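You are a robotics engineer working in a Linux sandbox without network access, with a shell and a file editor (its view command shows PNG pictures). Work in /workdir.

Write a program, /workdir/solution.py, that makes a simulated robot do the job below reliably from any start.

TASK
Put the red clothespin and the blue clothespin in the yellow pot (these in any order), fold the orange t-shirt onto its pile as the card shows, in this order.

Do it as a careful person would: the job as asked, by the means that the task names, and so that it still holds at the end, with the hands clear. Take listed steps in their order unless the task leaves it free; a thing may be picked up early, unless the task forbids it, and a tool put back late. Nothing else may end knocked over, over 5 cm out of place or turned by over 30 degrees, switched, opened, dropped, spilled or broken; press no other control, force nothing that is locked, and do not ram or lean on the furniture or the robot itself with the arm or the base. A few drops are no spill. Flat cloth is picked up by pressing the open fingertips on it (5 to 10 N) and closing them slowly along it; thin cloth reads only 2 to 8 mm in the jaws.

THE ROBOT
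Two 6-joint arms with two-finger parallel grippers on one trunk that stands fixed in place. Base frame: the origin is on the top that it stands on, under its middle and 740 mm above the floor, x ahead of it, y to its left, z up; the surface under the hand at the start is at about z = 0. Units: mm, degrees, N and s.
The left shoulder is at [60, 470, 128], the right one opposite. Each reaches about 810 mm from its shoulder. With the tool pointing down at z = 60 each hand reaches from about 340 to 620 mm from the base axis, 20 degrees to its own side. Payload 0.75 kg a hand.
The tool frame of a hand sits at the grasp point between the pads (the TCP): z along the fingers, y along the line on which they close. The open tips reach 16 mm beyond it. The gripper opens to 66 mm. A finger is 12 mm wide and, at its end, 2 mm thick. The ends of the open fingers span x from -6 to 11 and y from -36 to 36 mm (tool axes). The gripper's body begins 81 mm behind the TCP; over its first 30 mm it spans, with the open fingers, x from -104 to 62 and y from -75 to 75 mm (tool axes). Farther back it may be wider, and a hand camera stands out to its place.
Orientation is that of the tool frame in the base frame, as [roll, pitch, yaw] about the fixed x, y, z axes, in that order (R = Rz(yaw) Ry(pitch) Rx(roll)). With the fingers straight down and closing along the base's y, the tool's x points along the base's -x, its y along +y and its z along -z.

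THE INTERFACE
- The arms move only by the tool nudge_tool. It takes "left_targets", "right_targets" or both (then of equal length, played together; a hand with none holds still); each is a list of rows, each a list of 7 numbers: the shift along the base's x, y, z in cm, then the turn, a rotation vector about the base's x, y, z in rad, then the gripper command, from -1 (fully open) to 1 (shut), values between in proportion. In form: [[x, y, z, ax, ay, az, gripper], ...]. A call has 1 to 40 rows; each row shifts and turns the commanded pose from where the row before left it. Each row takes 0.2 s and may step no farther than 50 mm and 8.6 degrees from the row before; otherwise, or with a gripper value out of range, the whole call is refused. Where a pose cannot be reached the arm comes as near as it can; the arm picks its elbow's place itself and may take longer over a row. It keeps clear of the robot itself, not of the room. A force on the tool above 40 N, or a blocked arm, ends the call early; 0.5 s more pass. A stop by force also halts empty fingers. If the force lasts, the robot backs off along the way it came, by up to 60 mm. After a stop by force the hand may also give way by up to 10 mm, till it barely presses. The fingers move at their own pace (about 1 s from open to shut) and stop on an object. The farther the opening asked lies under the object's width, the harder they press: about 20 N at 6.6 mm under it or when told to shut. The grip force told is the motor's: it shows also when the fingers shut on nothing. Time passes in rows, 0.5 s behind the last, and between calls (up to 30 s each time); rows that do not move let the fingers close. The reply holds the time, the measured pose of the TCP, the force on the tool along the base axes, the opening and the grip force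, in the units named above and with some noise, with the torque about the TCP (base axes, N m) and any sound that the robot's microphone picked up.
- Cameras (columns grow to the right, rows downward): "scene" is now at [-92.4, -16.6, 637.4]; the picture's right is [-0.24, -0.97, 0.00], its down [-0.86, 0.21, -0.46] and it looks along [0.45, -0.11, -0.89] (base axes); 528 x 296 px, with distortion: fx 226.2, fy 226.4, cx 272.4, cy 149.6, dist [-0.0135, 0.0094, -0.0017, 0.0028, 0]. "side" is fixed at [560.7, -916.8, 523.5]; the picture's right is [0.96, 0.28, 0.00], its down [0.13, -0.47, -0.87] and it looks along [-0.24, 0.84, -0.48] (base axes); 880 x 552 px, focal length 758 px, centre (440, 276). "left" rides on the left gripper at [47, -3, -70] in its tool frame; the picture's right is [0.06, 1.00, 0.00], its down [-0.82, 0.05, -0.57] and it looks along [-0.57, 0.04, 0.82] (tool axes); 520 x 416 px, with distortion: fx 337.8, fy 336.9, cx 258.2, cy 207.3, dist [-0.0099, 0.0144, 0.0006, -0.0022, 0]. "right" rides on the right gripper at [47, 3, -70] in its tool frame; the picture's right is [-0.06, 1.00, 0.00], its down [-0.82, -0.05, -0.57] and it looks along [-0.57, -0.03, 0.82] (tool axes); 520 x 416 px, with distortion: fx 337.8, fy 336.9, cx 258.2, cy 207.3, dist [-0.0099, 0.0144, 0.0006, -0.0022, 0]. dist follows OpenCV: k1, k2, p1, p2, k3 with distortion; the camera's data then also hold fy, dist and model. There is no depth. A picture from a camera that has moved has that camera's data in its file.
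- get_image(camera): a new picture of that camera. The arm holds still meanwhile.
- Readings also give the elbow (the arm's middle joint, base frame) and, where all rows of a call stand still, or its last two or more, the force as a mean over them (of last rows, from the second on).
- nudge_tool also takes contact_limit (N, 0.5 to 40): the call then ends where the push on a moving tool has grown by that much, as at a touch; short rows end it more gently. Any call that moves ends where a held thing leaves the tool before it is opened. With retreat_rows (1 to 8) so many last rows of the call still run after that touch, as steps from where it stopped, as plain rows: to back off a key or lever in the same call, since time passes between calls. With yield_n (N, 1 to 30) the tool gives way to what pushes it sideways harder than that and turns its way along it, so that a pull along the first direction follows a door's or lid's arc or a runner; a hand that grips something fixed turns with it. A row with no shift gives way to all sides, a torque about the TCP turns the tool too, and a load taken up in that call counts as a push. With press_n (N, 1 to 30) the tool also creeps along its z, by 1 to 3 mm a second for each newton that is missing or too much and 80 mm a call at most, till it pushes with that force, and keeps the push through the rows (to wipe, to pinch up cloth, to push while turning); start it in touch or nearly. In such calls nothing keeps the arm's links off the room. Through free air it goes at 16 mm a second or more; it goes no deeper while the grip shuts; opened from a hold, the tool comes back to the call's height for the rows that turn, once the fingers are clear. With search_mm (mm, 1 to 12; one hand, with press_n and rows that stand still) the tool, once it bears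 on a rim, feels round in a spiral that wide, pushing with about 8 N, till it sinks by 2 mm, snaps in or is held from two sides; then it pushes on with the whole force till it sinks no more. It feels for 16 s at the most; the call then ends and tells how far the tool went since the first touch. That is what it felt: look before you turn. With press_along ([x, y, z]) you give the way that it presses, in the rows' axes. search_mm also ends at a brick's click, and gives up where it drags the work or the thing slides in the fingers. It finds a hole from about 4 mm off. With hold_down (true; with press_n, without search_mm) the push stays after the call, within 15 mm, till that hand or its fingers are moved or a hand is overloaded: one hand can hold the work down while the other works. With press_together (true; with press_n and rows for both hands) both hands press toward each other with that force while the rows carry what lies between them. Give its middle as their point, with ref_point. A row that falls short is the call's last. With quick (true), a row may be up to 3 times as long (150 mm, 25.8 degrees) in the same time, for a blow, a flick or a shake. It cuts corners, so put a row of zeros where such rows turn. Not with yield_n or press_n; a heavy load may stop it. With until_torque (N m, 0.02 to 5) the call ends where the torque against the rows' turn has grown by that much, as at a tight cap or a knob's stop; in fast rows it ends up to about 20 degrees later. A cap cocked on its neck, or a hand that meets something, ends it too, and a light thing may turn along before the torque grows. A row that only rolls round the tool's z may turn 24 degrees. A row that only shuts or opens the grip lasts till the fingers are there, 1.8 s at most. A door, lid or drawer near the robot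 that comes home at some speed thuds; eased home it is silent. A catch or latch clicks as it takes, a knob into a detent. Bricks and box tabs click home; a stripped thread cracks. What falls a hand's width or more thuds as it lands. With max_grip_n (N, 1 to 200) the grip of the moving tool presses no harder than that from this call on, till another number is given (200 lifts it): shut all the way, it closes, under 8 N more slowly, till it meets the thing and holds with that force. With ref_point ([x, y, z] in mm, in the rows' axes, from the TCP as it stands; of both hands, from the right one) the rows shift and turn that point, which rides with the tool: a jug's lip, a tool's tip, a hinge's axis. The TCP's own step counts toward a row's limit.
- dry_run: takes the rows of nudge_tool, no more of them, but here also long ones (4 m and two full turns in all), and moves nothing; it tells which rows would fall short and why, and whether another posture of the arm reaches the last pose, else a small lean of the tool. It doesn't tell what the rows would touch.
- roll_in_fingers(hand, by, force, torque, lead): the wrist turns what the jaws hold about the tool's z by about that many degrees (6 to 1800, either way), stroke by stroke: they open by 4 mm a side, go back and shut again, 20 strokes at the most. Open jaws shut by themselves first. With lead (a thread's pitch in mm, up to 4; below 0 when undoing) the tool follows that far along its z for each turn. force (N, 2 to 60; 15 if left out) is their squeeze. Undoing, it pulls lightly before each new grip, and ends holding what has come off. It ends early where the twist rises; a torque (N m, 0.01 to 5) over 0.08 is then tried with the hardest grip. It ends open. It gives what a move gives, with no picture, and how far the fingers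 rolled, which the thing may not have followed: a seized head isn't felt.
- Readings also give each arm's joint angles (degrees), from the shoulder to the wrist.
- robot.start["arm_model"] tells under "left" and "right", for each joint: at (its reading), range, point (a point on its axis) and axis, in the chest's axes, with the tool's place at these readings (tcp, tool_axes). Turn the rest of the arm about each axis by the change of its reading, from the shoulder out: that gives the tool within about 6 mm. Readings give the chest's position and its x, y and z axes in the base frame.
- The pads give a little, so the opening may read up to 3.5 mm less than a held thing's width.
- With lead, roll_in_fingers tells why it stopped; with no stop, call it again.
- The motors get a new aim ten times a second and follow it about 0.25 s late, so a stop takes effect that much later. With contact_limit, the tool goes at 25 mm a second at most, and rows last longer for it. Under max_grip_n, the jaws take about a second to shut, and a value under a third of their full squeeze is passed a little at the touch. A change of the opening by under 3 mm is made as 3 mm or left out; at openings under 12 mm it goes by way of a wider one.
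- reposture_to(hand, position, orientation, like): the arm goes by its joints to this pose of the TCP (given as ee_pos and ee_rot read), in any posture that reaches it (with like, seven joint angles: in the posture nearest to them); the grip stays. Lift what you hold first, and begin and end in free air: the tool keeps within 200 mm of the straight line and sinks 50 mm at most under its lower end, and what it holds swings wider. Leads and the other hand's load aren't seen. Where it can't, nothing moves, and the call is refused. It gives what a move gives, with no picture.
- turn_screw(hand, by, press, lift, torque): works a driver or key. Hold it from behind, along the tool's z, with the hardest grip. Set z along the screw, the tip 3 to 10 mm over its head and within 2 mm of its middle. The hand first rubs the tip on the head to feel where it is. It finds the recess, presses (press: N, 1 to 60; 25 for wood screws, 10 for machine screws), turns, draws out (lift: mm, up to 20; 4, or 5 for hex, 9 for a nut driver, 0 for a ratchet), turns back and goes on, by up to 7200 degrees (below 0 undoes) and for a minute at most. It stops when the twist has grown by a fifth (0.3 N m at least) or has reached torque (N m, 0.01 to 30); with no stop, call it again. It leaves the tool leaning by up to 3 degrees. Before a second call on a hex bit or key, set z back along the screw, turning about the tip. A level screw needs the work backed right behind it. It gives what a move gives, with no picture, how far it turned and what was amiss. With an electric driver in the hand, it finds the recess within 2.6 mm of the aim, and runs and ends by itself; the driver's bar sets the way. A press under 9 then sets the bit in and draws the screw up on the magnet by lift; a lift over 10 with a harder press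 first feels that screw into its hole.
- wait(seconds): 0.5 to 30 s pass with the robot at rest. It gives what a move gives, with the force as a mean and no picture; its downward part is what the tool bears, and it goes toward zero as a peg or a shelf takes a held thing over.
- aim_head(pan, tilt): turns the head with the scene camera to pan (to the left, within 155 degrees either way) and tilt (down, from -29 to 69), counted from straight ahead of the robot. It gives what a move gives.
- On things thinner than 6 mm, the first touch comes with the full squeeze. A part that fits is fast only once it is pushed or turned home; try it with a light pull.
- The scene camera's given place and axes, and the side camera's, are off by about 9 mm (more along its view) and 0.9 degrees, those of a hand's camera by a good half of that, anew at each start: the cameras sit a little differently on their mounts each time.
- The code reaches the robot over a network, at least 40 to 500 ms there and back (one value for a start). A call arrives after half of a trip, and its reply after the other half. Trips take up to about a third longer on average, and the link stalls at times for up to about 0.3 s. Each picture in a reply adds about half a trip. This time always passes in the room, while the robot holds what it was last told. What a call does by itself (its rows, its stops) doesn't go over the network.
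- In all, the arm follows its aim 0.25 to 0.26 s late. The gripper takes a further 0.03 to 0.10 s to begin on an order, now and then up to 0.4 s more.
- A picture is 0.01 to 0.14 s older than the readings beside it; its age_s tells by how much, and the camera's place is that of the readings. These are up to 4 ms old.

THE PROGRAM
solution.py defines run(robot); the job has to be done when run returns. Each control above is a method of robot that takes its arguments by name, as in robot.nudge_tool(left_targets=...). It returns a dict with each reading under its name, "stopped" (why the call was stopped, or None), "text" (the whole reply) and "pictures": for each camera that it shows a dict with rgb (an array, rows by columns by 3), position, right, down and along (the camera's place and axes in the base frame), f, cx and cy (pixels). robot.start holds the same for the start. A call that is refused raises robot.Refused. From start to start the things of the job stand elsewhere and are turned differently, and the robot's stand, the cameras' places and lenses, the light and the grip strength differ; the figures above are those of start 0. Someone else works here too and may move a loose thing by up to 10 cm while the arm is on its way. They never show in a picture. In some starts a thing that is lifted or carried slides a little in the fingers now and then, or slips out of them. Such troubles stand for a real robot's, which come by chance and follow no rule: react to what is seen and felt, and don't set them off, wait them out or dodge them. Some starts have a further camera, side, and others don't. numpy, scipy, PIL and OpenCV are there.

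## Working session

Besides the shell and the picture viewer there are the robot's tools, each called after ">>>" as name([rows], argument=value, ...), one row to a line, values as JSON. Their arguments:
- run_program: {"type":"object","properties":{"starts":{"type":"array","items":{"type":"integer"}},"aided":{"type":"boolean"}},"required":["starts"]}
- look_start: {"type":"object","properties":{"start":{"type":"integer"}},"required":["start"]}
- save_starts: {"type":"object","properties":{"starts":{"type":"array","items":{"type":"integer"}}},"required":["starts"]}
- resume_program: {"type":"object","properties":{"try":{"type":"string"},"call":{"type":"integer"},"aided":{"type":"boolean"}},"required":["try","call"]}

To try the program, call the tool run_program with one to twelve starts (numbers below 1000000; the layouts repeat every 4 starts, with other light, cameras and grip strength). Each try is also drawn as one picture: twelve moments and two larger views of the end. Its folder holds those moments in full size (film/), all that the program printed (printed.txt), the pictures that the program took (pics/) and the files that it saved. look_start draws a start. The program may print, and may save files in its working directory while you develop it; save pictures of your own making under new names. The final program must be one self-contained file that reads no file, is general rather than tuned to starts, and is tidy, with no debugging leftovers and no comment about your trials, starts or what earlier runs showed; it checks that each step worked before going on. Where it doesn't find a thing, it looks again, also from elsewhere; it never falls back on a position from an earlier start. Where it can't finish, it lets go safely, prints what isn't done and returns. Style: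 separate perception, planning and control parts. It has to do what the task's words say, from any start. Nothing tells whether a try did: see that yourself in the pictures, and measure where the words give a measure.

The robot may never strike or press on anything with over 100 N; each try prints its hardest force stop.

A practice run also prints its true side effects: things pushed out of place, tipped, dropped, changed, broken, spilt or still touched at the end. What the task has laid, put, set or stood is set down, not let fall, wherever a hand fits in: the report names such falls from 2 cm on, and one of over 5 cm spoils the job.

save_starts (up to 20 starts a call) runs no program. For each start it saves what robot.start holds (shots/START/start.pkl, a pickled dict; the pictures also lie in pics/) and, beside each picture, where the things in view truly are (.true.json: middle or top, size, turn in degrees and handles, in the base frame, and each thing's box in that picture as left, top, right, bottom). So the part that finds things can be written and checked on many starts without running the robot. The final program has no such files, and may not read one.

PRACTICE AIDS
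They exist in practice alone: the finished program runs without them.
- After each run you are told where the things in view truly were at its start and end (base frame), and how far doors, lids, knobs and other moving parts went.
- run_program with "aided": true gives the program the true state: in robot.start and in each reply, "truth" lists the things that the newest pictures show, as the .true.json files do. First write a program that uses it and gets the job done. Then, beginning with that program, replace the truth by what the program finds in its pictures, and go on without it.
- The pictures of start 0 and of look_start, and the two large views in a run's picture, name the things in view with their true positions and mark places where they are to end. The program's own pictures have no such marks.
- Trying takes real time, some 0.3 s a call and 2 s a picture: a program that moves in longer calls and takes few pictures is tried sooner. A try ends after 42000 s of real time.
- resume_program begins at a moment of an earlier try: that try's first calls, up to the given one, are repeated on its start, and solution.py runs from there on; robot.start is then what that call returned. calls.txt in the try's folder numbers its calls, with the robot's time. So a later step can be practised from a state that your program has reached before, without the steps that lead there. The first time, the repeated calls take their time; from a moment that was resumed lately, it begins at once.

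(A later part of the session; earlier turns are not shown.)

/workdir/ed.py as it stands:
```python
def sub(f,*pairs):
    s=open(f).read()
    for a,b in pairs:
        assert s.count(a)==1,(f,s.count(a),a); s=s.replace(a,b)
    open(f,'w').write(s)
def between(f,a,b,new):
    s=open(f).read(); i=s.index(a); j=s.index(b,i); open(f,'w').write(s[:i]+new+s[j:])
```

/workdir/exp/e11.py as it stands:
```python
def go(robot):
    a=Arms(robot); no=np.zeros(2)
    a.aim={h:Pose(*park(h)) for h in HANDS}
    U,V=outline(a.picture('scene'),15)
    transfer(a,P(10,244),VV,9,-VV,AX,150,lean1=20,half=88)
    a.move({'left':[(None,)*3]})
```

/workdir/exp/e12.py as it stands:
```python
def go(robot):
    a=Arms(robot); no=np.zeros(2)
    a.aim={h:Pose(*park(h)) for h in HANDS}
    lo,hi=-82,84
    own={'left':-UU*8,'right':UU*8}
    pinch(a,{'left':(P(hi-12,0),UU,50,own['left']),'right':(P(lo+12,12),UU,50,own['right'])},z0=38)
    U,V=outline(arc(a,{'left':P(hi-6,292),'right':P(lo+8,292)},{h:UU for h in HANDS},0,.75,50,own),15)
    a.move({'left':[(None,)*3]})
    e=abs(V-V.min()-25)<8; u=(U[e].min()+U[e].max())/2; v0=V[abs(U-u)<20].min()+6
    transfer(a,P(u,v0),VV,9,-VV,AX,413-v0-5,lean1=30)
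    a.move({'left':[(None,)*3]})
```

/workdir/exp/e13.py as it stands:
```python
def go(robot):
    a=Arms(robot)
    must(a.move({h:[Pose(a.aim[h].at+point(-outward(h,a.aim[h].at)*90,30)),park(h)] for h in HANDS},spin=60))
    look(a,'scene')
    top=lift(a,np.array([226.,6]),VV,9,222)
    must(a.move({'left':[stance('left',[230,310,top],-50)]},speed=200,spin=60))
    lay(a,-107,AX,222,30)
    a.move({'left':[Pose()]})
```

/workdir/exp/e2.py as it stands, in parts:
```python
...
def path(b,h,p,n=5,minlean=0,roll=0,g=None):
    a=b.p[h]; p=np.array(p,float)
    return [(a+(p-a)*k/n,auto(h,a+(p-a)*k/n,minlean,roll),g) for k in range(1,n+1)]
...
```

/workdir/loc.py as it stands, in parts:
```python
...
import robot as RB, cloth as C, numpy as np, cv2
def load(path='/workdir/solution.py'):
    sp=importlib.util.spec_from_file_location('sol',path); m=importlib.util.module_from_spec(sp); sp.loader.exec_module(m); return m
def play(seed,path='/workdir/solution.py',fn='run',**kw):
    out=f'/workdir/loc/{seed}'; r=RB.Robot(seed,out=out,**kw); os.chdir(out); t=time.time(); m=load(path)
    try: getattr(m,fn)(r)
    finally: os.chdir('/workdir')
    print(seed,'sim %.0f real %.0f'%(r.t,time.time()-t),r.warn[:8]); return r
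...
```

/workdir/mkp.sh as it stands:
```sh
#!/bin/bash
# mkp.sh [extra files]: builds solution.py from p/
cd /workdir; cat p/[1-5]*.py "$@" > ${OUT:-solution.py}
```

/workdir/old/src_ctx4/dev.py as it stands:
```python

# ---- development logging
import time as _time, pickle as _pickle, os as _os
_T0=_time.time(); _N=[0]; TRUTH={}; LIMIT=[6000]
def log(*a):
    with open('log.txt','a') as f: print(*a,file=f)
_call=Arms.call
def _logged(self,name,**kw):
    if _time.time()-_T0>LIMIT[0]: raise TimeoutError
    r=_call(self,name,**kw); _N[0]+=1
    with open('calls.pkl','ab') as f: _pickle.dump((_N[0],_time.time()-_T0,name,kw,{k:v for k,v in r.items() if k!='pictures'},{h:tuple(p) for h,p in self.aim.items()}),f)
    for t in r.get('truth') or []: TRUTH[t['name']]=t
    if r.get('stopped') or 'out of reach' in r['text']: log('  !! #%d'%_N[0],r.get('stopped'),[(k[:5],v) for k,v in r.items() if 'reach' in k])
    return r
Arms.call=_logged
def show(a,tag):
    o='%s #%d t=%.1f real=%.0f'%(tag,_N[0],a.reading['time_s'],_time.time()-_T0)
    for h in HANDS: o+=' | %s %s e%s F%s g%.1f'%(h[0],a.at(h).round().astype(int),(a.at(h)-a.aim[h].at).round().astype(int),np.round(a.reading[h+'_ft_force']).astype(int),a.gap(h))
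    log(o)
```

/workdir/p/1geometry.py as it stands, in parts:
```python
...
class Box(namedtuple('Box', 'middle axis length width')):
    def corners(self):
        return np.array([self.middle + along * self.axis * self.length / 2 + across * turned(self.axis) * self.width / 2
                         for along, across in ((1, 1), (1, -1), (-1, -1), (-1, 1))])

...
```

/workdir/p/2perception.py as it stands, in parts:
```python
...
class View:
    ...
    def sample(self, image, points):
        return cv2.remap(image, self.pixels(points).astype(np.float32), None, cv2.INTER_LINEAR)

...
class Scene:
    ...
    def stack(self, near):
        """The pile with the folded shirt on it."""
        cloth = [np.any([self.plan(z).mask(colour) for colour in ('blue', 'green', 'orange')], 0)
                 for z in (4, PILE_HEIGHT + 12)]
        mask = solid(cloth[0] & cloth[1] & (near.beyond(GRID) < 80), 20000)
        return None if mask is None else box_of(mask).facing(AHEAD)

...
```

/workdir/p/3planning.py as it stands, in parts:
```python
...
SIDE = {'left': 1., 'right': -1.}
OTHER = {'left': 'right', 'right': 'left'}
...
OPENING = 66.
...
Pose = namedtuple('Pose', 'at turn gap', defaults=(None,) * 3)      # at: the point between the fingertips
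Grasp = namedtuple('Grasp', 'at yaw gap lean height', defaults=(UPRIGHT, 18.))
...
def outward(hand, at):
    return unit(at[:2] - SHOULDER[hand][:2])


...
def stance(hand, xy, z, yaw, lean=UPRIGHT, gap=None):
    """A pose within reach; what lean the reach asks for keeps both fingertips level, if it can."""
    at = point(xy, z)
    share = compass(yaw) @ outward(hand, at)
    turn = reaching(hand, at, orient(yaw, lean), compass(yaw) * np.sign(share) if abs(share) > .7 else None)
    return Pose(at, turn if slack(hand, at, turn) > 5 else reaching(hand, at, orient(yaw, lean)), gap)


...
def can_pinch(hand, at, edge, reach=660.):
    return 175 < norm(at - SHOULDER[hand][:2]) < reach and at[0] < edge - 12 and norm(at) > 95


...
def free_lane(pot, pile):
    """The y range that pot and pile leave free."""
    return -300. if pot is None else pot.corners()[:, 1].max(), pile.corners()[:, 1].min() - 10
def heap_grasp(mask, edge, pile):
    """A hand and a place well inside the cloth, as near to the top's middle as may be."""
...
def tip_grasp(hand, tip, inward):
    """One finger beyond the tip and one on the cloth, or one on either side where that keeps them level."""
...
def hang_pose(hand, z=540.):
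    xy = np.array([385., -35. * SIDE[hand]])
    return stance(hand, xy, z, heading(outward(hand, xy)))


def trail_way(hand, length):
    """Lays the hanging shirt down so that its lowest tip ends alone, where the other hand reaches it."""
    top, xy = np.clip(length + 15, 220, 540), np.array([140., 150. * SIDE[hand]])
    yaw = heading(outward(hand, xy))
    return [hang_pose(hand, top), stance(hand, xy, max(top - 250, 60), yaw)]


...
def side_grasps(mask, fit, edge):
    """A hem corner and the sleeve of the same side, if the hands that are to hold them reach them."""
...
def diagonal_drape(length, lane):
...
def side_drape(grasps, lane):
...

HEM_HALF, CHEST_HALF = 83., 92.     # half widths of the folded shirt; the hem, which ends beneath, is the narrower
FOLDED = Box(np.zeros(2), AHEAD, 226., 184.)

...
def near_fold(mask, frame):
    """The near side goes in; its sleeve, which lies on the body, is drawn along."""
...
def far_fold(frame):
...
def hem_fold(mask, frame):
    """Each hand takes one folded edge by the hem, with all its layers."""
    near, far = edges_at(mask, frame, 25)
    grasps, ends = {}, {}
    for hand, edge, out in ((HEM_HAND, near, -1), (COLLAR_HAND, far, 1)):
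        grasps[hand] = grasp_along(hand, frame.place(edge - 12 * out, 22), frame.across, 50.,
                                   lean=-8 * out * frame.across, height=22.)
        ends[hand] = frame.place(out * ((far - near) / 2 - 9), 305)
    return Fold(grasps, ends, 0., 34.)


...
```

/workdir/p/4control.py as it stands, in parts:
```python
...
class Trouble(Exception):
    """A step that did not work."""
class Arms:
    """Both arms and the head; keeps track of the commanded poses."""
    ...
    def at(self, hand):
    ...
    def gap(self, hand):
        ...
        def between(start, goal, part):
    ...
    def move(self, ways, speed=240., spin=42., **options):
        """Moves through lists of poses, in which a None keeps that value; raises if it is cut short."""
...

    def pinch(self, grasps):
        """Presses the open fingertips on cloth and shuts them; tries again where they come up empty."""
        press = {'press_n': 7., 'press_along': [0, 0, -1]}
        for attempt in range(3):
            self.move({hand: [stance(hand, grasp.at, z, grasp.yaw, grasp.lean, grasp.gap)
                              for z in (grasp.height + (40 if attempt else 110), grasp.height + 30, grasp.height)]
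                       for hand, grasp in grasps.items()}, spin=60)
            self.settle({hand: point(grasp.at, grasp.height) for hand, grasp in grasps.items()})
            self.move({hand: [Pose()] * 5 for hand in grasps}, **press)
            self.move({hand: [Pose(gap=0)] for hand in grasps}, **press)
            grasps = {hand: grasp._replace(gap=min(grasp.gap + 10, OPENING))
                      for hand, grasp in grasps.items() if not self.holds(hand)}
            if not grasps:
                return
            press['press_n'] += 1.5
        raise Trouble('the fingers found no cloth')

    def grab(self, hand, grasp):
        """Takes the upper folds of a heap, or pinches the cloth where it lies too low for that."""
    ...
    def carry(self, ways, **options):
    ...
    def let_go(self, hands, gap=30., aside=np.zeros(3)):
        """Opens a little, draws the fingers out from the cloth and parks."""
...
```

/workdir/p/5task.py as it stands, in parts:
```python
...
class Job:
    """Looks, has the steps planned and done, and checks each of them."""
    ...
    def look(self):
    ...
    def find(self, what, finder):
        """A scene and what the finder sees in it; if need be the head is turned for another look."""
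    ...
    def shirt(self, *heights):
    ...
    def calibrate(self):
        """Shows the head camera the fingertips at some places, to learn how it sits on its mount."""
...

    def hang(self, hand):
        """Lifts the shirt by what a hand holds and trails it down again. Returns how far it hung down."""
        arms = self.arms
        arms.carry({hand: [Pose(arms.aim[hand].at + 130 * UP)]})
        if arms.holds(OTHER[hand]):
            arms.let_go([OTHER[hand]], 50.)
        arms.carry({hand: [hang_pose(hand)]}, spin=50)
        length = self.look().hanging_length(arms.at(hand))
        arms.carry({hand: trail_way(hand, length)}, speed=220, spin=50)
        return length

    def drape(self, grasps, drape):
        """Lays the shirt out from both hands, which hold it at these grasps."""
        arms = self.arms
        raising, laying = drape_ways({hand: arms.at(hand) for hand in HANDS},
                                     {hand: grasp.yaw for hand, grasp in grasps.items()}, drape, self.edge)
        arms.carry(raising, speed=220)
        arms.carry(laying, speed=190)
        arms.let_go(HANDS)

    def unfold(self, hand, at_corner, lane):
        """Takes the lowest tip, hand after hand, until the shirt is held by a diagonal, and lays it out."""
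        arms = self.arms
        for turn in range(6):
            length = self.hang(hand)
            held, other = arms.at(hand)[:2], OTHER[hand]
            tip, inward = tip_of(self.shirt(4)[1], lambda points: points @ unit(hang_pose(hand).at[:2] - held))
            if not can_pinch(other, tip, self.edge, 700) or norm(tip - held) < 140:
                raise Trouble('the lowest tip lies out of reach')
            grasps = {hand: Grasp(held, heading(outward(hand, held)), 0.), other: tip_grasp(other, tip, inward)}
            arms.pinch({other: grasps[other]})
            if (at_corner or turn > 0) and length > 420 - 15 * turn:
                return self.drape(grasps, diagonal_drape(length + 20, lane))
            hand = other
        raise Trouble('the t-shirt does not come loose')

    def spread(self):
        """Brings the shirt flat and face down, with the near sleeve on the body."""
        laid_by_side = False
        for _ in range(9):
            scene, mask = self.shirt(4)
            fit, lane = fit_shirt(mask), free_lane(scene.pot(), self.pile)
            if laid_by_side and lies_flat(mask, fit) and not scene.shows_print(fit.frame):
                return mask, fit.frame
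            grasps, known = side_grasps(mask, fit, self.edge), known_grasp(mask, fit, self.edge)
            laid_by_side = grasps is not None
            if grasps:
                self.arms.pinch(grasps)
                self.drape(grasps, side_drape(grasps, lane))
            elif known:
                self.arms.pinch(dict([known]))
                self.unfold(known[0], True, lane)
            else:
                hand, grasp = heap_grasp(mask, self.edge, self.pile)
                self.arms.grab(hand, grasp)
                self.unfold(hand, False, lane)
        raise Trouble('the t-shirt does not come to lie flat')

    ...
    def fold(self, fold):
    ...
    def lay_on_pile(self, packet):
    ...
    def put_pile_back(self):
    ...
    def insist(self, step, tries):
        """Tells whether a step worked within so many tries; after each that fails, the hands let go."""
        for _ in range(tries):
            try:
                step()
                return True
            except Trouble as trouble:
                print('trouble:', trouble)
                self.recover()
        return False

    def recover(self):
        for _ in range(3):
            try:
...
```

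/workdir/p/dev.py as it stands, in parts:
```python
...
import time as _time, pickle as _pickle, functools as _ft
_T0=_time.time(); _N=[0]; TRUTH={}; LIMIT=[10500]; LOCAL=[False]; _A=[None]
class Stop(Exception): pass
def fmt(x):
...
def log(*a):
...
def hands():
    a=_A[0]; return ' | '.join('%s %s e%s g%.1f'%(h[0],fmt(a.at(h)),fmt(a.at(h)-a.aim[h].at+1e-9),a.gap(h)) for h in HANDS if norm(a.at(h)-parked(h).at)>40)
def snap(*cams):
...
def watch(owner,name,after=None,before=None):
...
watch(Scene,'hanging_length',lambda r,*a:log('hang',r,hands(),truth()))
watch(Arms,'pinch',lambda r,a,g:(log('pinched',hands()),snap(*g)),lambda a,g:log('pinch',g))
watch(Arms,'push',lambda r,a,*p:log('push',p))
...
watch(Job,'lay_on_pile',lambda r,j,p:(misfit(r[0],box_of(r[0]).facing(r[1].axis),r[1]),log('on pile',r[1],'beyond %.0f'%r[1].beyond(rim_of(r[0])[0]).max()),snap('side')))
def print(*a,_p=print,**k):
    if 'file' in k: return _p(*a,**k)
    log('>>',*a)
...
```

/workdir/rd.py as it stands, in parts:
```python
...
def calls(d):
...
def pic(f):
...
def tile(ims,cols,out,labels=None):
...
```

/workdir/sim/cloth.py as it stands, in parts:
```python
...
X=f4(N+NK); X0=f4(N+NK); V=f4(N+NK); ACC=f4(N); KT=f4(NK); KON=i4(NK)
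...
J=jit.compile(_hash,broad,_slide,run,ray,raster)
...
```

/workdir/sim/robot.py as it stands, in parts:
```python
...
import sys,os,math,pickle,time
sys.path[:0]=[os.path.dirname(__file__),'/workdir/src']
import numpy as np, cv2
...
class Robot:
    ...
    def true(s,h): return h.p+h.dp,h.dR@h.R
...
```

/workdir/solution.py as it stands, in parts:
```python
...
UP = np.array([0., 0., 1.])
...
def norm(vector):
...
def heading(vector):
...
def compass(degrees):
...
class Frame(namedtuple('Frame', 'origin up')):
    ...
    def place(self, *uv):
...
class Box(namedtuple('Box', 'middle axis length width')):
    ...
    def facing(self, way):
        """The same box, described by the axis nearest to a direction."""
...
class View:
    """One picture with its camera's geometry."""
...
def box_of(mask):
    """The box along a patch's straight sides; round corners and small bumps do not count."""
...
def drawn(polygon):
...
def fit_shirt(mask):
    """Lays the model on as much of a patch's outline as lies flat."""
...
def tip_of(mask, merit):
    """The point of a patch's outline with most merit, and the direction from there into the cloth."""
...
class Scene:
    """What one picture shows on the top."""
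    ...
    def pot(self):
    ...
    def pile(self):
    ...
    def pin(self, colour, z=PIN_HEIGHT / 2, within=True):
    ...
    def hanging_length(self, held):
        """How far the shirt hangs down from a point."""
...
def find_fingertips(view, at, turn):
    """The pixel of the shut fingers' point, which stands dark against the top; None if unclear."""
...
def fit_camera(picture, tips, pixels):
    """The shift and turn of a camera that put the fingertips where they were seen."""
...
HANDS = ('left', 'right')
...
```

```bash
cd /workdir; python3 - <<'E'
from ed import *
sub('p/3planning.py',
("    xy = np.array([385., -35. * SIDE[hand]])\n","    xy = np.array([370., -65. * SIDE[hand]])\n"),
("def trail_way(hand, length):","def trail_way(hand, length, lane):"),
("    top, xy = np.clip(length + 15, 220, 540), np.array([140., 150. * SIDE[hand]])\n",
 "    top, xy = np.clip(length + 15, 220, 540), np.array([165., np.clip(190. * SIDE[hand], lane[0] + 80, lane[1] - 80)])\n"),
)
between('p/5task.py',"    def hang(self, hand):","    def drape(self","""    def hang(self, hand, lane):
        \"\"\"Lifts the shirt by what a hand holds and trails it down again. Returns how far it hung down.\"\"\"
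        arms = self.arms
        arms.carry({hand: [Pose(arms.aim[hand].at + 130 * UP)]})
        if arms.aim[OTHER[hand]].gap != OPENING:
            arms.let_go([OTHER[hand]], 50.)
        arms.carry({hand: [hang_pose(hand)]}, spin=50)
        length = self.look().hanging_length(arms.at(hand))
        arms.carry({hand: trail_way(hand, length, lane)}, speed=220, spin=50)
        return length

""")
between('p/5task.py',"    def unfold(self","    def spread(self","""    def unfold(self, hand, at_corner, lane):
        \"\"\"Takes the lowest tip, hand after hand, until the shirt is held by a diagonal, and lays it out.\"\"\"
        arms = self.arms
        for turn in range(7):
            length = self.hang(hand, lane)
            held, other = arms.at(hand)[:2], OTHER[hand]
            tip, inward = tip_of(self.shirt(4)[1], lambda points: points @ compass(-58 * SIDE[hand]))
            if not can_pinch(other, tip, self.edge, 700) or norm(tip - held) < 140:
                raise Trouble('the lowest tip lies out of reach')
            grasps = {hand: Grasp(held, heading(outward(hand, held)), 0.), other: tip_grasp(other, tip, inward)}
            if not arms.try_pinch({other: grasps[other]}, 2):
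                continue
            if at_corner and length > 420 - 15 * turn:
                return self.drape(grasps, diagonal_drape(length + 20, lane))
            hand, at_corner = other, True
        raise Trouble('the t-shirt does not come loose')

""")
sub('p/4control.py',
("""    def pinch(self, grasps):
        \"\"\"Presses the open fingertips on cloth and shuts them; tries again where they come up empty.\"\"\"
""","""    def try_pinch(self, grasps, tries):
        \"\"\"Presses the open fingertips on cloth and shuts them; tries again where they come up empty.\"\"\"
"""),
("        for attempt in range(3):\n            self.move({hand: [stance(hand, grasp.at","        for attempt in range(tries):\n            self.move({hand: [stance(hand, grasp.at"),
("""                return
            press['press_n'] += 1.5
        raise Trouble('the fingers found no cloth')
""","""                return True
            press['press_n'] += 1.5
        return False

    def pinch(self, grasps):
        if not self.try_pinch(grasps, 3):
            raise Trouble('the fingers found no cloth')
"""))
sub('p/dev.py',("watch(Arms,'pinch',lambda r,a,g:(log('pinched',hands()),snap(*g)),lambda a,g:log('pinch',g))","watch(Arms,'try_pinch',lambda r,a,g,n:(log('pinched',r,hands()),snap(*g)),lambda a,g,n:log('pinch',g))"))
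E
./mkp.sh p/dev.py
cat > tmp/l3.py <<'E'
# kinematic smoke test of the later stages, cloth switched off
import sys,os; sys.path.insert(0,'/workdir')
import loc,numpy as np
import robot as RB, cloth as C
for seed in map(int,sys.argv[1:]):
    out=f'/workdir/loc/{seed}'; r=RB.Robot(seed,out=out,aided=True,state=(205,-10,-90,False),noise=0.3); os.chdir(out)
    m=loc.load('/workdir/solution.py'); run=C.J.run; C.J.run=lambda n:None
    job=m.Job(r); job.calibrate(); job.pile=job.find('pile',m.Scene.pile)[1]
    m.Arms.holds=lambda s,h: s.aim[h].gap==0
    sc,mask=job.shirt(4); fit=m.fit_shirt(mask); lane=m.free_lane(sc.pot(),job.pile); fr=fit.frame
    def stage(n): print(seed,n,'t%.0f'%r.t,[w for w in r.warn if 'presses' not in w[1]][:6]); r.warn.clear()
    stage('cal')
    job.arms.grab(*m.heap_grasp(mask,job.edge,job.pile))
    for h in ('right','left'):
        job.arms.aim[h]=job.arms.aim[h]._replace(gap=0); m.Scene.hanging_length=lambda *a:480.
        job.hang(h,lane); o=m.OTHER[h]; g=m.tip_grasp(o,np.array([335.,-25*m.SIDE[h]]),m.compass(122*m.SIDE[h])); job.arms.pinch({o:g}); stage('hang '+h)
    job.drape({'left':m.Grasp(0,m.heading(m.outward('left',job.arms.at('left'))),0),'right':g},m.diagonal_drape(500,lane)); stage('diag')
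    g=m.side_grasps(mask,fit,job.edge); job.arms.pinch(g); job.drape(g,m.side_drape(g,lane)); stage('side')
    body=m.drawn(fr.place(np.array([(-156,0),(156,0),(156,400),(-156,400)])))
    job.fold(m.near_fold(body,fr)); stage('near')
    job.fold(m.far_fold(fr)); stage('far')
    body=m.drawn(fr.place(np.array([(-85,0),(85,0),(92,420),(-92,420)])))
    job.fold(m.hem_fold(body,fr)); stage('hem')
    body=m.drawn(fr.place(np.array([(-88,195),(88,195),(92,420),(-92,420)])))
    job.shirt=lambda *a:(None,body); C.X[:C.N,2]=-500
    job.lay_on_pile(m.box_of(body).facing(fr.up)); stage('pile'); print(np.round(r.pile))
    job.put_pile_back(); stage('back'); print(np.round(r.pile))
    C.J.run=run; os.chdir('/workdir')
E
time (./py tmp/l3.py 0 1 > tmp/o0.txt 2>&1 & ./py tmp/l3.py 2 3 > tmp/o1.txt 2>&1; wait); cat tmp/o0.txt tmp/o1.txt | cut -c1-400
```

```text
0 cal t16 []
0 hang right t34 []
0 hang left t53 []
0 diag t65 []
0 side t84 []
0 near t97 []
0 far t110 []
0 hem t126 [(112.4, 'hands collide'), (118.0, 'hands collide')]
0 pile t163 [(143.3, 'hands collide'), (143.5, 'hands collide'), (143.7, 'hands collide'), (147.1, 'left body hits table'), (147.1, 'hands collide')]
[292. 169.  88.]
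0 back t186 []
[298. 397.  88.]
1 cal t15 []
1 hang right t33 []
1 hang left t51 []
1 diag t63 []
1 side t82 []
1 near t95 []
1 far t108 []
1 hem t124 [(110.2, 'hands collide'), (115.9, 'hands collide')]
1 pile t158 [(140.0, 'hands collide'), (140.2, 'hands collide'), (140.4, 'hands collide')]
[291. 171.  73.]
1 back t181 []
[319. 410.  73.]
2 cal t14 []
2 hang right t31 []
2 hang left t47 []
2 diag t59 []
2 side t77 []
2 near t89 []
2 far t101 []
2 hem t116 [(103.2, 'hands collide'), (108.3, 'hands collide')]
2 pile t149 [(131.3, 'hands collide'), (131.5, 'hands collide'), (131.7, 'hands collide'), (134.9, 'left body hits table'), (134.9, 'hands collide')]
[299. 169.  82.]
2 back t170 []
[367. 412.  82.]
3 cal t12 []
3 hang right t29 []
3 hang left t45 []
3 diag t55 []
3 side t72 []
3 near t84 []
3 far t96 []
3 hem t110 [(97.9, 'hands collide'), (102.7, 'hands collide')]
3 pile t143 [(125.6, 'hands collide'), (125.8, 'hands collide'), (126.0, 'hands collide'), (128.9, 'left body hits table'), (128.9, 'hands collide')]
[296. 167.  93.]
3 back t163 []
[332. 449.  93.]
real	0m19.459s
user	0m36.254s
sys	0m1.175s
```

```bash
cd /workdir; ls exp runs; grep -n -i "hem" exp/e12.py exp/e11.py exp/e13.py 2>/dev/null | cut -c1-260 | head -30
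```

```text
exp:
e1.py
e10.py
e11.py
e12.py
e13.py
e14.py
e15.py
e16.py
e17.py
e2.py
e3.py
e4.py
e5.py
e6.py
e7.py
e8.py
e9.py
h10.py
h8.py
h9.py

runs:
002_start1
003_start0
004_start0
004_start1
004_start2
004_start3
005_start0
005_start1
005_start10
005_start11
005_start2
005_start3
005_start4
005_start5
005_start6
005_start7
005_start8
005_start9
006_start0
006_start1
006_start10
006_start11
006_start2
006_start3
006_start4
006_start5
006_start6
006_start7
006_start8
006_start9
007_start0
007_start1
007_start2
007_start3
007_start4
007_start5
007_start6
007_start7
008_start9
009_start9
010_start5
011_start9
012_start9
013_start9
014_start9
015_start9
016_start9
017_start0
017_start1
017_start2
017_start3
018_start9
019_start9
020_start9
```

```bash
cd /workdir; cat rd.py; ls shots/0 shots/0/pics runs/007*/ | head -60; cat tmp/v2.py | head -30
```

```text
import pickle,json,glob,os,cv2,numpy as np
def calls(d):
    out=[]
    with open(d+'/calls.pkl','rb') as f:
        while True:
            try: out.append(pickle.load(f))
            except EOFError: return out
def pic(f):
    p=json.load(open(f[:-4]+'.json')); p={k:(np.array(v) if isinstance(v,list) else v) for k,v in p.items()}; p['rgb']=cv2.imread(f)[...,::-1].copy(); return p
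def tile(ims,cols,out,labels=None):
    ims=[np.ascontiguousarray(np.clip(i,0,255).astype(np.uint8)) for i in ims]; H=max(i.shape[0] for i in ims); W=max(i.shape[1] for i in ims)
    big=np.zeros((H*-(-len(ims)//cols),W*cols,3),np.uint8)
    for k,i in enumerate(ims):
        if i.ndim==2: i=np.dstack([i]*3)
        if labels: cv2.putText(i,str(labels[k]),(3,13),0,.45,(0,0,0),3); cv2.putText(i,str(labels[k]),(3,13),0,.45,(255,255,0),1)
        big[k//cols*H:k//cols*H+i.shape[0],k%cols*W:k%cols*W+i.shape[1]]=i
    cv2.imwrite(out,big[...,::-1])
runs/007_start0/:
calls.pkl
calls.txt
film
film.png
log.txt
pics
printed.txt
solution.py

runs/007_start1/:
calls.pkl
calls.txt
film
film.png
log.txt
pics
printed.txt
solution.py

runs/007_start2/:
calls.pkl
calls.txt
film
film.png
log.txt
pics
printed.txt
solution.py

runs/007_start3/:
calls.pkl
calls.txt
film
film.png
log.txt
pics
printed.txt
solution.py

runs/007_start4/:
calls.pkl
calls.txt
film
film.png
log.txt
pics
printed.txt
solution.py

runs/007_start5/:
calls.pkl
calls.txt
film
film.png
log.txt
pics
printed.txt
solution.py

import sys,re,time; sys.path.insert(0,'.')
from rd import *
exec(open('p/1geometry.py').read()+open('p/2perception.py').read())
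fs=[]
for i in range(12):
    d=f'runs/006_start{i}'; s=sorted(glob.glob(d+'/pics/*_side.png'))
    fs+=[d+'/pics/%03d_scene.png'%(int(os.path.basename(f)[:3])-1) for f in s[2:3]+s[4:5]]
fs.append('runs/009_start9/pics/035_scene.png'); ims=[];lab=[]
for f in fs:
    s=Scene(View(pic(f)),520); m=s.shirt(4); t=time.time(); F=fit_shirt(m); t=time.time()-t
    im=s.view.sample(s.view.rgb,np.insert(GRID,2,4,-1)); cv2.polylines(im,[np.round((F.frame.place(MODEL_POLYGON)-GRID[0,0])/CELL).astype('i4')[:,::-1]],True,(0,0,255))
    ims.append(im[310:40:-1,500:160:-1]); lab.append('%s %d %s'%(f[14:16],F.score,''.join(p[:2]+'+-'[k<0] for (p,k),v in sorted(F.seen.items()) if v>.65)))
print(t); tile(ims,6,'tmp/a.png',lab)
```

```bash
cd /workdir; grep -n "lean\|Grasp\|grasp" runs/015_start9/solution.py | tail -25 | cut -c1-240; ls shots/0 shots/0/pics; cat runs/007_start0/calls.txt | head -40 | cut -c1-120; ls runs/007_start0/pics; cat shots/0/pics/*scene*.true.json | head -c 2500
```

```text
52:def orient(yaw=0., lean=0., toward=0.):
53:    """Fingers down and turned by yaw; then their tips swing by lean toward a compass heading."""
54:    return about(point(compass(toward - 90), 0), lean) @ about(UP, yaw) @ np.diag([-1., 1., -1.])
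92:def upright(hand, at, yaw=0., lean=0., toward=None):
93:    """The most upright turn of the tool, leaning no less than asked, that reaches a point."""
95:    turns = [orient(yaw, tilt, toward) for tilt in np.arange(lean, 120., 2.)]
383:def leaned(yaw,lean):
384:    return orient(yaw,np.linalg.norm(lean),heading(lean))
385:def tool(h,p,close,lean=(0,0),yaw=None):
388:    Ts=[leaned(yaw,np.asarray(lean)+way*t) for t in np.arange(0,80,2.)]
397:def arc(a,ends,closes,lean,top=.8,z1=32,own={},yaw={},brush=18):
402:            q=point(p+d*(1-math.cos(t))/2,26+(z1-26)*t/math.pi+r*top*math.sin(t)); ways[h].append((q,tool(h,q,closes[h],-unit(d)*lean*t/math.pi+own.get(h,0),yaw.get(h)),None))
415:def transfer(a,edge,inward,yaw,face,travel,hang,bite=38,gap=56,lean1=0,scoop=8,half=114):
425:    way=[pose(e+travel*L*math.sin(t),78+(zt-78)*math.cos(t),y1,-travel*lean1*math.sin(t)**2) for t in np.radians([0,15,30,45,60,75,90])]
441:    transfer(a,P(u,v0),VV,9,-VV,AX,413-v0-5,lean1=30)
shots/0:
pics
start.pkl

shots/0/pics:
000_left.json
000_left.png
000_left.true.json
000_right.json
000_right.png
000_right.true.json
000_scene.json
000_scene.png
000_scene.true.json
000_side.json
000_side.png
000_side.true.json
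1 1.3 s aim_head
2 2.4 s nudge_tool
3 2.5 s get_image
4 5.2 s nudge_tool
5 5.4 s get_image
6 5.5 s get_image
7 6.5 s nudge_tool
8 8.1 s nudge_tool
9 8.2 s get_image
10 8.4 s get_image
11 9.3 s nudge_tool
12 10.7 s nudge_tool
13 10.8 s get_image
14 11.0 s get_image
15 11.9 s nudge_tool
16 13.5 s nudge_tool
17 13.6 s get_image
18 13.8 s get_image
19 14.7 s nudge_tool
20 16.6 s nudge_tool
21 16.7 s get_image
22 18.9 s nudge_tool
23 19.0 s get_image
24 19.9 s nudge_tool
25 20.7 s nudge_tool
26 21.8 s nudge_tool
27 22.6 s nudge_tool
28 22.7 s get_image
29 24.8 s nudge_tool
30 26.4 s nudge_tool
31 26.5 s get_image
32 26.7 s get_image
33 28.0 s nudge_tool
34 28.8 s nudge_tool
35 28.9 s get_image
36 31.4 s nudge_tool
37 31.5 s get_image
38 33.7 s nudge_tool
39 33.8 s get_image
40 34.7 s nudge_tool
000_left.json
000_left.png
000_right.json
000_right.png
000_scene.json
000_scene.png
000_side.json
000_side.png
003_scene.json
003_scene.png
005_scene.json
005_scene.png
006_side.json
006_side.png
009_scene.json
009_scene.png
010_side.json
010_side.png
013_scene.json
013_scene.png
014_side.json
014_side.png
017_scene.json
017_scene.png
018_side.json
018_side.png
021_scene.json
021_scene.png
023_right.json
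023_right.png
029_right.json
029_right.png
032_right.json
032_right.png
033_scene.json
033_scene.png
036_right.json
036_right.png
038_scene.json
038_scene.png
040_right.json
040_right.png
046_right.json
046_right.png
049_right.json
049_right.png
050_scene.json
050_scene.png
053_right.json
053_right.png
055_scene.json
055_scene.png
056_side.json
056_side.png
058_left.json
058_left.png
061_left.json
061_left.png
{"time_s": 0.0, "things": [{"name": "red clothespin", "centre": [393.0, -392.0, 9.0], "size": [18.0, 78.0, 17.0], "yaw": 75.0, "tilt": 0, "foot_top_z": [0.0, 17.0], "box": [335, 83, 342, 103]}, {"name": "yellow pot", "top": [259.0, -334.0, 4.0], "size": [100.0, 100.0], "yaw": 101.0}, {"name": "blue clothespin", "centre": [389.0, -339.0, 9.0], "size": [18.0, 78.0, 17.0], "yaw": 91.0, "tilt": 0, "foot_top_z": [0.0, 17.0], "box": [319, 87, 331, 107]}, {"name": "orange t-shirt", "centre": [283.0, -14.0, 33.0], "corners": [[383.0, -65.0, 4.0], [233.0, 103.0, 9.0], [184.0, 39.0, 37.0], [343.0, -107.0, 12.0]], "top_z": 114.0, "own_corners": [[362.0, -7.0, 1.0], [290.0, -19.0, 1.0], [232.0, 85.0, 1.0], [337.0, -90.0, 1.0]], "lies_open": 0.2, "neck": [197.0, 9.0, 5.0], "box": [201, 109, 267, 173]}, {"name": "pot", "centre": [259.0, -334.0, 20.0], "size": [110.0, 110.0, 40.0], "yaw": 101.0, "tilt": 0, "foot_top_z": [0.0, 40.0], "box": [314, 104, 361, 145]}, {"name": "folding card", "centre": [-160.0, 5.0, 133.0], "size": [420.0, 193.0, 265.0], "yaw": 91.0, "tilt": 0, "foot_top_z": [0.0, 265.0], "box": [158, 239, 396, 303]}]}
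```

```bash
cd /workdir; sed -n 405,414p runs/015_start9/solution.py | cut -c1-260; sed -n 426,445p runs/015_start9/solution.py | cut -c1-260
cat > tmp/v3.py <<'E'
import sys; sys.path.insert(0,'.')
from rd import *
exec(''.join(open(f'p/{n}.py').read() for n in ('1geometry','2perception','3planning')))
def f(b): return None if b is None else '(%d,%d) %d %dx%d'%(*b.middle,heading(b.axis),b.length,b.width)
for i in range(8):
    d=f'runs/007_start{i}'; C={c[0]:c for c in calls(d)}
    sc=sorted(glob.glob(d+'/pics/*_scene.png'))
    tips=[];px=[]
    for s in sc[2:6]:
        n=int(os.path.basename(s)[:3]); r=[c for k,c in sorted(C.items()) if k<=n and 'left_ee_pos' in c[4]][-1][4]; v=View(pic(s))
        for h in HANDS:
            R=Rotation.from_euler('xyz',r[h+'_ee_rot'],degrees=True).as_matrix(); at=np.array(r[h+'_ee_pos'])+16*R[:,2]
            if r[h+'_finger_gap']<5 and at[2]<130:
                p=find_fingertips(v,at,R)
                if p is not None: tips.append(at); px.append(p)
    P=pic(sc[1]); cam=fit_camera(P,np.array(tips),np.array(px))
    S=Scene(View(pic(sc[6]),*cam)); T={t['name']:t for t in json.load(open(f'shots/{i}/pics/000_scene.true.json'))['things']}
    print(i,len(tips),cam[0].round(),'edge',S.edge,'pot',f(S.pot()),T['pot']['centre'][:2],T['pot']['yaw'],'pile',f(S.pile()))
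    for c in ('red','blue'): print('    ',c,f(S.pin(c)),T[c+' clothespin']['centre'][:2],T[c+' clothespin']['yaw'],end='')
    hs=sorted(glob.glob(d+'/pics/*_right.png'))
    print('\n     hand',[f(Scene(View(pic(h)),S.edge).pin(c,13)) for h,c in ((hs[1],'blue'),(hs[1],'red'))])
E
./py tmp/v3.py
```

```text
    n=point(unit(d),0)
    a.move({h:[(None,None,16),(a.aim[h].at+[0,0,14]+n*brush,None,None),(a.aim[h].at+[0,0,30]+n*brush-a.aim[h].turn[:,2]*90,None,None),park(h)] for h in ends},spin=60)
    return look(a,'scene','side')[0]
def outline(pic,z=8):
    m=patches(grown(grown(Plan(View(pic),z).mask('orange')&(GRID[...,0]>20),4),-4))[0]
    Q=GRID[m]; b=box_round(Q); log('   box',b.middle.round(),round(heading(b.axis)),round(b.length),round(b.width))
    U,V=(Q-O)@UU,(Q-O)@VV; log('   rows',[(v,round(U[abs(V-v)<3].min()),round(U[abs(V-v)<3].max())) for v in range(20,440,45) if (abs(V-v)<3).any()], 'v',V.min().round(),V.max().round())
    return U,V

PILE=np.array([318.,414]); AX=compass(-17)
    a.move({h:way[:4]},speed=130); look(a,'side')
    a.move({h:way[4:]},speed=130); show(a,'laid'); look(a,'side',h)
    n=point(travel,0); at=a.aim[h].at
    a.move({h:[(None,None,30),(at+[0,0,10]+n*25,None,None),pose(at[:2]+travel*25,200,y1),(np.array([150,120,320.]),orient(-70),66)]},spin=60)
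    look(a,'scene','side')
    a.move({h:[(point(PILE+[60,0],300),orient(0),66)]},speed=300,spin=60); look(a,h)
def go(robot):
    a=Arms(robot); no=np.zeros(2)
    a.aim={h:Pose(*park(h)) for h in HANDS}
    lo,hi=-82,84
    own={'left':-UU*8,'right':UU*8}
    pinch(a,{'left':(P(hi-12,0),UU,50,own['left']),'right':(P(lo+12,12),UU,50,own['right'])},z0=38)
    U,V=outline(arc(a,{'left':P(hi-6,292),'right':P(lo+8,292)},{h:UU for h in HANDS},0,.75,50,own),15)
    a.move({'left':[(None,)*3]})
    e=abs(V-V.min()-25)<8; u=(U[e].min()+U[e].max())/2; v0=V[abs(U-u)<20].min()+6
    transfer(a,P(u,v0),VV,9,-VV,AX,413-v0-5,lean1=30)
    a.move({'left':[(None,)*3]})
0 7 [ 8. -7. -0.] edge 534.0 pot (261,-339) 10 113x113 [259.0, -334.0] 101.0 pile (304,412) -1 212x177
     red (397,-398) 164 80x18 [393.0, -392.0] 75.0     blue (394,-343) 179 80x22 [389.0, -339.0] 91.0
     hand ['(387,-345) -177 76x18', None]
1 7 [ 0. -5.  8.] edge 532.0 pot (253,-383) 70 111x111 [251.0, -377.0] 71.0 pile (323,418) -16 210x173
     red (413,-389) 165 84x18 [408.0, -382.0] 75.0     blue (390,-331) 177 82x22 [385.0, -325.0] 90.0
     hand ['(389,-327) -176 85x18', None]
2 5 [-3.  2. 12.] edge 520.0 pot (254,-348) 82 110x109 [251.0, -357.0] 81.0 pile (352,423) -6 205x169
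     red (407,-361) -172 81x24 [404.0, -373.0] 99.0     blue (390,-301) 171 76x17 [386.0, -312.0] 82.0
     hand ['(378,-305) 166 75x17', None]
3 6 [-2.  8.  9.] edge 480.0 pot (180,-296) 83 110x110 [180.0, -294.0] 83.0 pile (340,459) 2 210x173
     red (346,-362) -168 80x25 [345.0, -358.0] 103.0     blue (336,-275) 165 77x16 [332.0, -272.0] 76.0
     hand ['(333,-278) 165 82x18', None]
4 7 [-1. -4. 14.] edge 534.0 pot (265,-338) 11 112x112 [259.0, -334.0] 101.0 pile (304,406) -1 210x173
     red (400,-399) 165 86x18 [393.0, -392.0] 75.0     blue (398,-343) 179 80x22 [389.0, -338.0] 91.0
     hand ['(389,-338) -176 76x17', None]
5 7 [ 6.  3. -4.] edge 532.0 pot (254,-386) 71 112x110 [251.0, -377.0] 71.0 pile (325,421) -17 212x174
     red (414,-390) 164 82x19 [408.0, -382.0] 75.0     blue (390,-332) 177 82x22 [385.0, -325.0] 90.0
     hand ['(381,-332) -176 77x16', '(423,-388) 159 54x11']
6 7 [-4. -3.  4.] edge 530.0 pot (256,-354) 80 109x111 [251.0, -357.0] 81.0 pile (372,420) -6 209x172
     red (409,-368) -173 81x25 [405.0, -373.0] 99.0     blue (392,-309) 171 80x19 [386.0, -312.0] 82.0
     hand ['(375,-312) 166 77x17', None]
7 7 [6. 6. 6.] edge 494.0 pot (188,-290) 81 108x108 [180.0, -294.0] 83.0 pile (357,457) 3 213x172
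     red (353,-358) -170 77x24 [345.0, -358.0] 103.0     blue (346,-273) 165 73x15 [332.0, -272.0] 76.0
     hand ['(334,-277) 165 84x19', None]
```

```bash
cd /workdir; ls runs/017_start0/pics runs/019_start9/pics | head -80 | grep png | tr '\n' ' '; cat > tmp/v4.py <<'E'
import sys; sys.path.insert(0,'.')
from rd import *
exec(''.join(open(f'p/{n}.py').read() for n in ('1geometry','2perception','3planning')))
ims=[]
for fn in (sorted(glob.glob('runs/007_start0/pics/*_left.png'))[-1],sorted(glob.glob('runs/007_start0/pics/*_left.png'))[-2],'runs/007_start0/pics/021_scene.png'):
    v=View(pic(fn)); G=np.stack(np.mgrid[460:140:-1,560:240:-1],-1).astype(float)
    im=v.sample(v.rgb,np.insert(G,2,40,-1)); b=Box(np.array([298,400.]),compass(-2),229,189)
    cv2.polylines(im,[np.round(np.array([460,560])-b.corners())[:,::-1].astype('i4')],True,(255,0,0)); ims.append(cv2.resize(im,None,fx=1.4,fy=1.4))
tile(ims,3,'tmp/a.png')
E
./py tmp/v4.py; grep -h folded runs/017_start0/log.txt | head -3; python3 - <<'E'
import json,glob
for f in sorted(glob.glob('/workdir/shots/*/pics/*side.true.json'))[:2]:
    for t in json.load(open(f))['things']:
        if 'fold' in t['name'] or 'pile' in t['name']: print(t)
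E
```

```text
000_left.png 000_right.png 000_scene.png 000_side.png 005_scene.png 010_side.png 011_left.png 013_side.png 014_left.png 018_scene.png 023_side.png 024_left.png 026_side.png 027_left.png 031_scene.png 113_left.png 114_right.png 116_left.png 117_right.png 120_side.png 122_side.png 123_scene.png 125_side.png 127_side.png 128_left.png 129_right.png 132_scene.png 133_side.png 135_right.png {'name': 'folding card', 'centre': [-160.0, 5.0, 133.0], 'size': [420.0, 193.0, 265.0], 'yaw': 91.0, 'tilt': 0, 'foot_top_z': [0.0, 265.0], 'box': [0, 28, 274, 299]}
{'name': 'folded green t-shirt', 'centre': [318.0, 414.0, 31.0], 'size': [189.0, 229.0, 21.0], 'yaw': 73.0, 'tilt': 0, 'foot_top_z': [21.0, 42.0], 'box': [582, 229, 742, 277]}
{'name': 'folded blue t-shirt', 'centre': [308.0, 412.0, 10.0], 'size': [189.0, 229.0, 21.0], 'yaw': 70.0, 'tilt': 0, 'foot_top_z': [-2.0, 22.0], 'box': [577, 248, 734, 289]}
```

View /workdir/tmp/a.png

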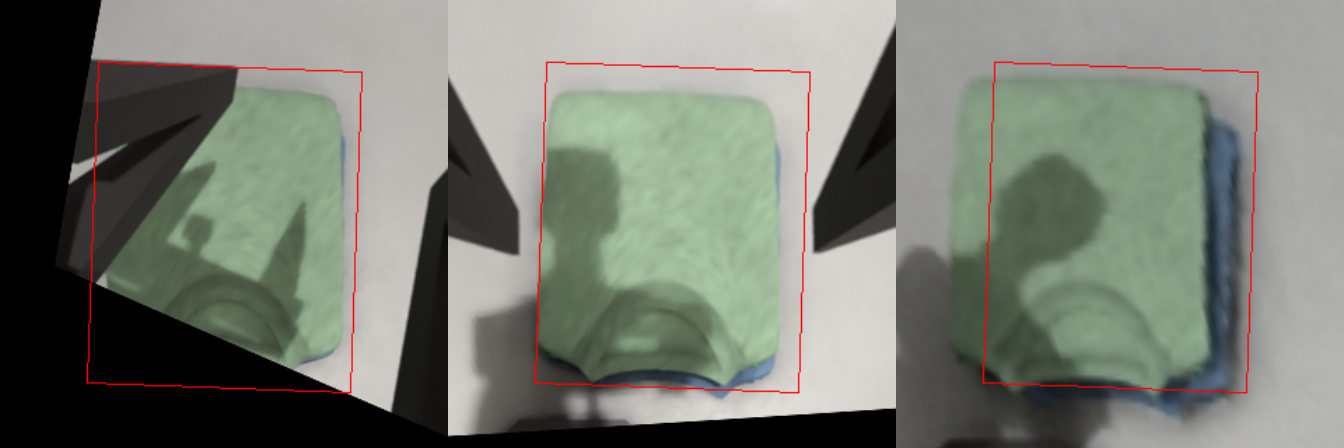

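```bash
cd /workdir; python3 - <<'E'
from ed import *
sub('p/3planning.py',("HEM_HALF, CHEST_HALF = 83., 92. ","HEM_HALF, CHEST_HALF = 82., 89. "),("AHEAD, 226., 184.)","AHEAD, 217., 178.)"),("- 9), 305)","- 9), 325)"))
sub('p/dev.py',("'%s %s e%s g%.1f'%(h[0],fmt(a.at(h)),fmt(a.at(h)-a.aim[h].at+1e-9),a.gap(h))","'%s %s e%s L%d g%.1f'%(h[0],fmt(a.at(h)),fmt(a.at(h)-a.aim[h].at+1e-9),math.degrees(math.acos(-a.turn(h)[2,2])),a.gap(h))"))
E
./mkp.sh p/dev.py; ./py tmp/l3.py 0 | tail -3 | cut -c1-300; grep -v "^#.*fit" loc/0/log.txt | cut -c1-200
```

```text
[292. 169.  88.]
0 back t186 []
[298. 397.  88.]
#10 t14 r0 camera [1,0,3] 4 res 0.2
#18 t28 r0 pinch {l:G([329,15] y-32 g50)}
#21 t34 r0 pinched True l [329,15,5] e[0,0,0] L0 g1.8 | r [165,-188,245] e[0,0,0] L0 g0.0
#22 t36 r0 let go l [329,15,135] e[0,0,0] L0 g1.8 | r [165,-188,245] e[0,0,0] L0 g0.0
#27 t46 r0 pinch {r:G([329,-15] y32 g50)}
#30 t53 r0 pinched True l [165,190,245] e[0,0,0] L0 g1.8 | r [329,-15,5] e[0,0,0] L0 g1.8
#32 t61 r0 let go l [135,228,16] e[0,0,0] L0 g1.8 | r [135,-229,16] e[0,0,0] L0 g1.8
#34 t65 r0 pinch {l:G([349,186] y-89 g44) r:G([390,-147] y70 g44)}
#37 t71 r0 pinched True l [349,186,5] e[0,0,0] L0 g1.8 | r [390,-148,4] e[0,0,0] L0 g1.8
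#39 t80 r0 let go l [94,182,16] e[0,0,0] L0 g1.8 | r [68,-156,16] e[0,0,0] L0 g1.8
#41 t84 r0 pinch {l:G([64,183] y-89 g44) r:G([100,-119] y90 g36)}
#44 t90 r0 pinched True l [64,183,5] e[0,0,0] L0 g1.8 | r [100,-119,5] e[0,0,0] L0 g1.8
#45 t93 r0 let go l [180,184,16] e[0,0,0] L29 g1.8 | r [213,-118,16] e[0,0,0] L29 g1.8
#47 t97 r0 pinch {l:G([348,184] y-89 g44) r:G([392,-146] y90 g44)}
#50 t103 r0 pinched True l [348,184,5] e[0,0,0] L0 g1.8 | r [392,-146,4] e[0,0,0] L0 g1.8
#51 t106 r0 let go l [232,184,18] e[0,0,0] L29 g1.8 | r [214,-143,18] e[0,0,0] L29 g1.8
#53 t110 r0 pinch {l:G([134,179] y-89 g50) r:G([280,180] y90 g50)}
#56 t118 r0 pinched True l [134,179,9] e[0,0,0] L7 g1.8 | r [280,180,7] e[0,0,0] L36 g1.8
#57 t122 r0 let go l [132,-124,34] e[0,0,0] L9 g1.8 | r [284,-123,34] e[0,0,0] L8 g1.8
#61 t126 r0 pile box([302,403] -1 236x197) ()
#66 t141 r0 push (left [305,506] [0,-1] [-7,-240])
#67 t141 r0 pile box([294,170] -1 236x197) ()
#67 t141 r0 pinch {l:G([270,0] y0 g54) r:G([146,0] y0 g54)}
#70 t148 r0 pinched True l [270,0,1] e[0,0,0] L26 g0.0 | r [146,0,1] e[0,0,0] L26 g0.0
#72 t157 r0 let go l [391,229,64] e[0,0,0] L44 g0.0 | r [387,105,64] e[0,0,0] L56 g0.0
#74 t163 r0 on pile box([294,170] -1 236x197) beyond 296
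#75 t163 r0 pile box([294,170] -1 236x197) ()
#80 t175 r0 push (right [291,68] [0,1] [3,102])
#81 t175 r0 pile box([298,269] -2 236x197) ()
#86 t186 r0 push (left [295,167] [0,1] [4,134])
#87 t186 r0 pile box([302,401] -2 236x197) ()
```

```bash
cd /workdir; python3 - <<'E'
from ed import *
sub('p/dev.py',("LIMIT=[10500]","LIMIT=[4200]"),
("def print(*a,_p","""def extend(t): LIMIT[0]=max(LIMIT[0],t)
watch(Job,'drape',None,lambda *a:extend(6300))
watch(Job,'fold',None,lambda *a:extend(8400))
watch(Job,'lay_on_pile',None,lambda *a:extend(9600))
def print(*a,_p"""))
E
./mkp.sh p/dev.py; ./py -c "import solution"
```

```text
(no output)
```

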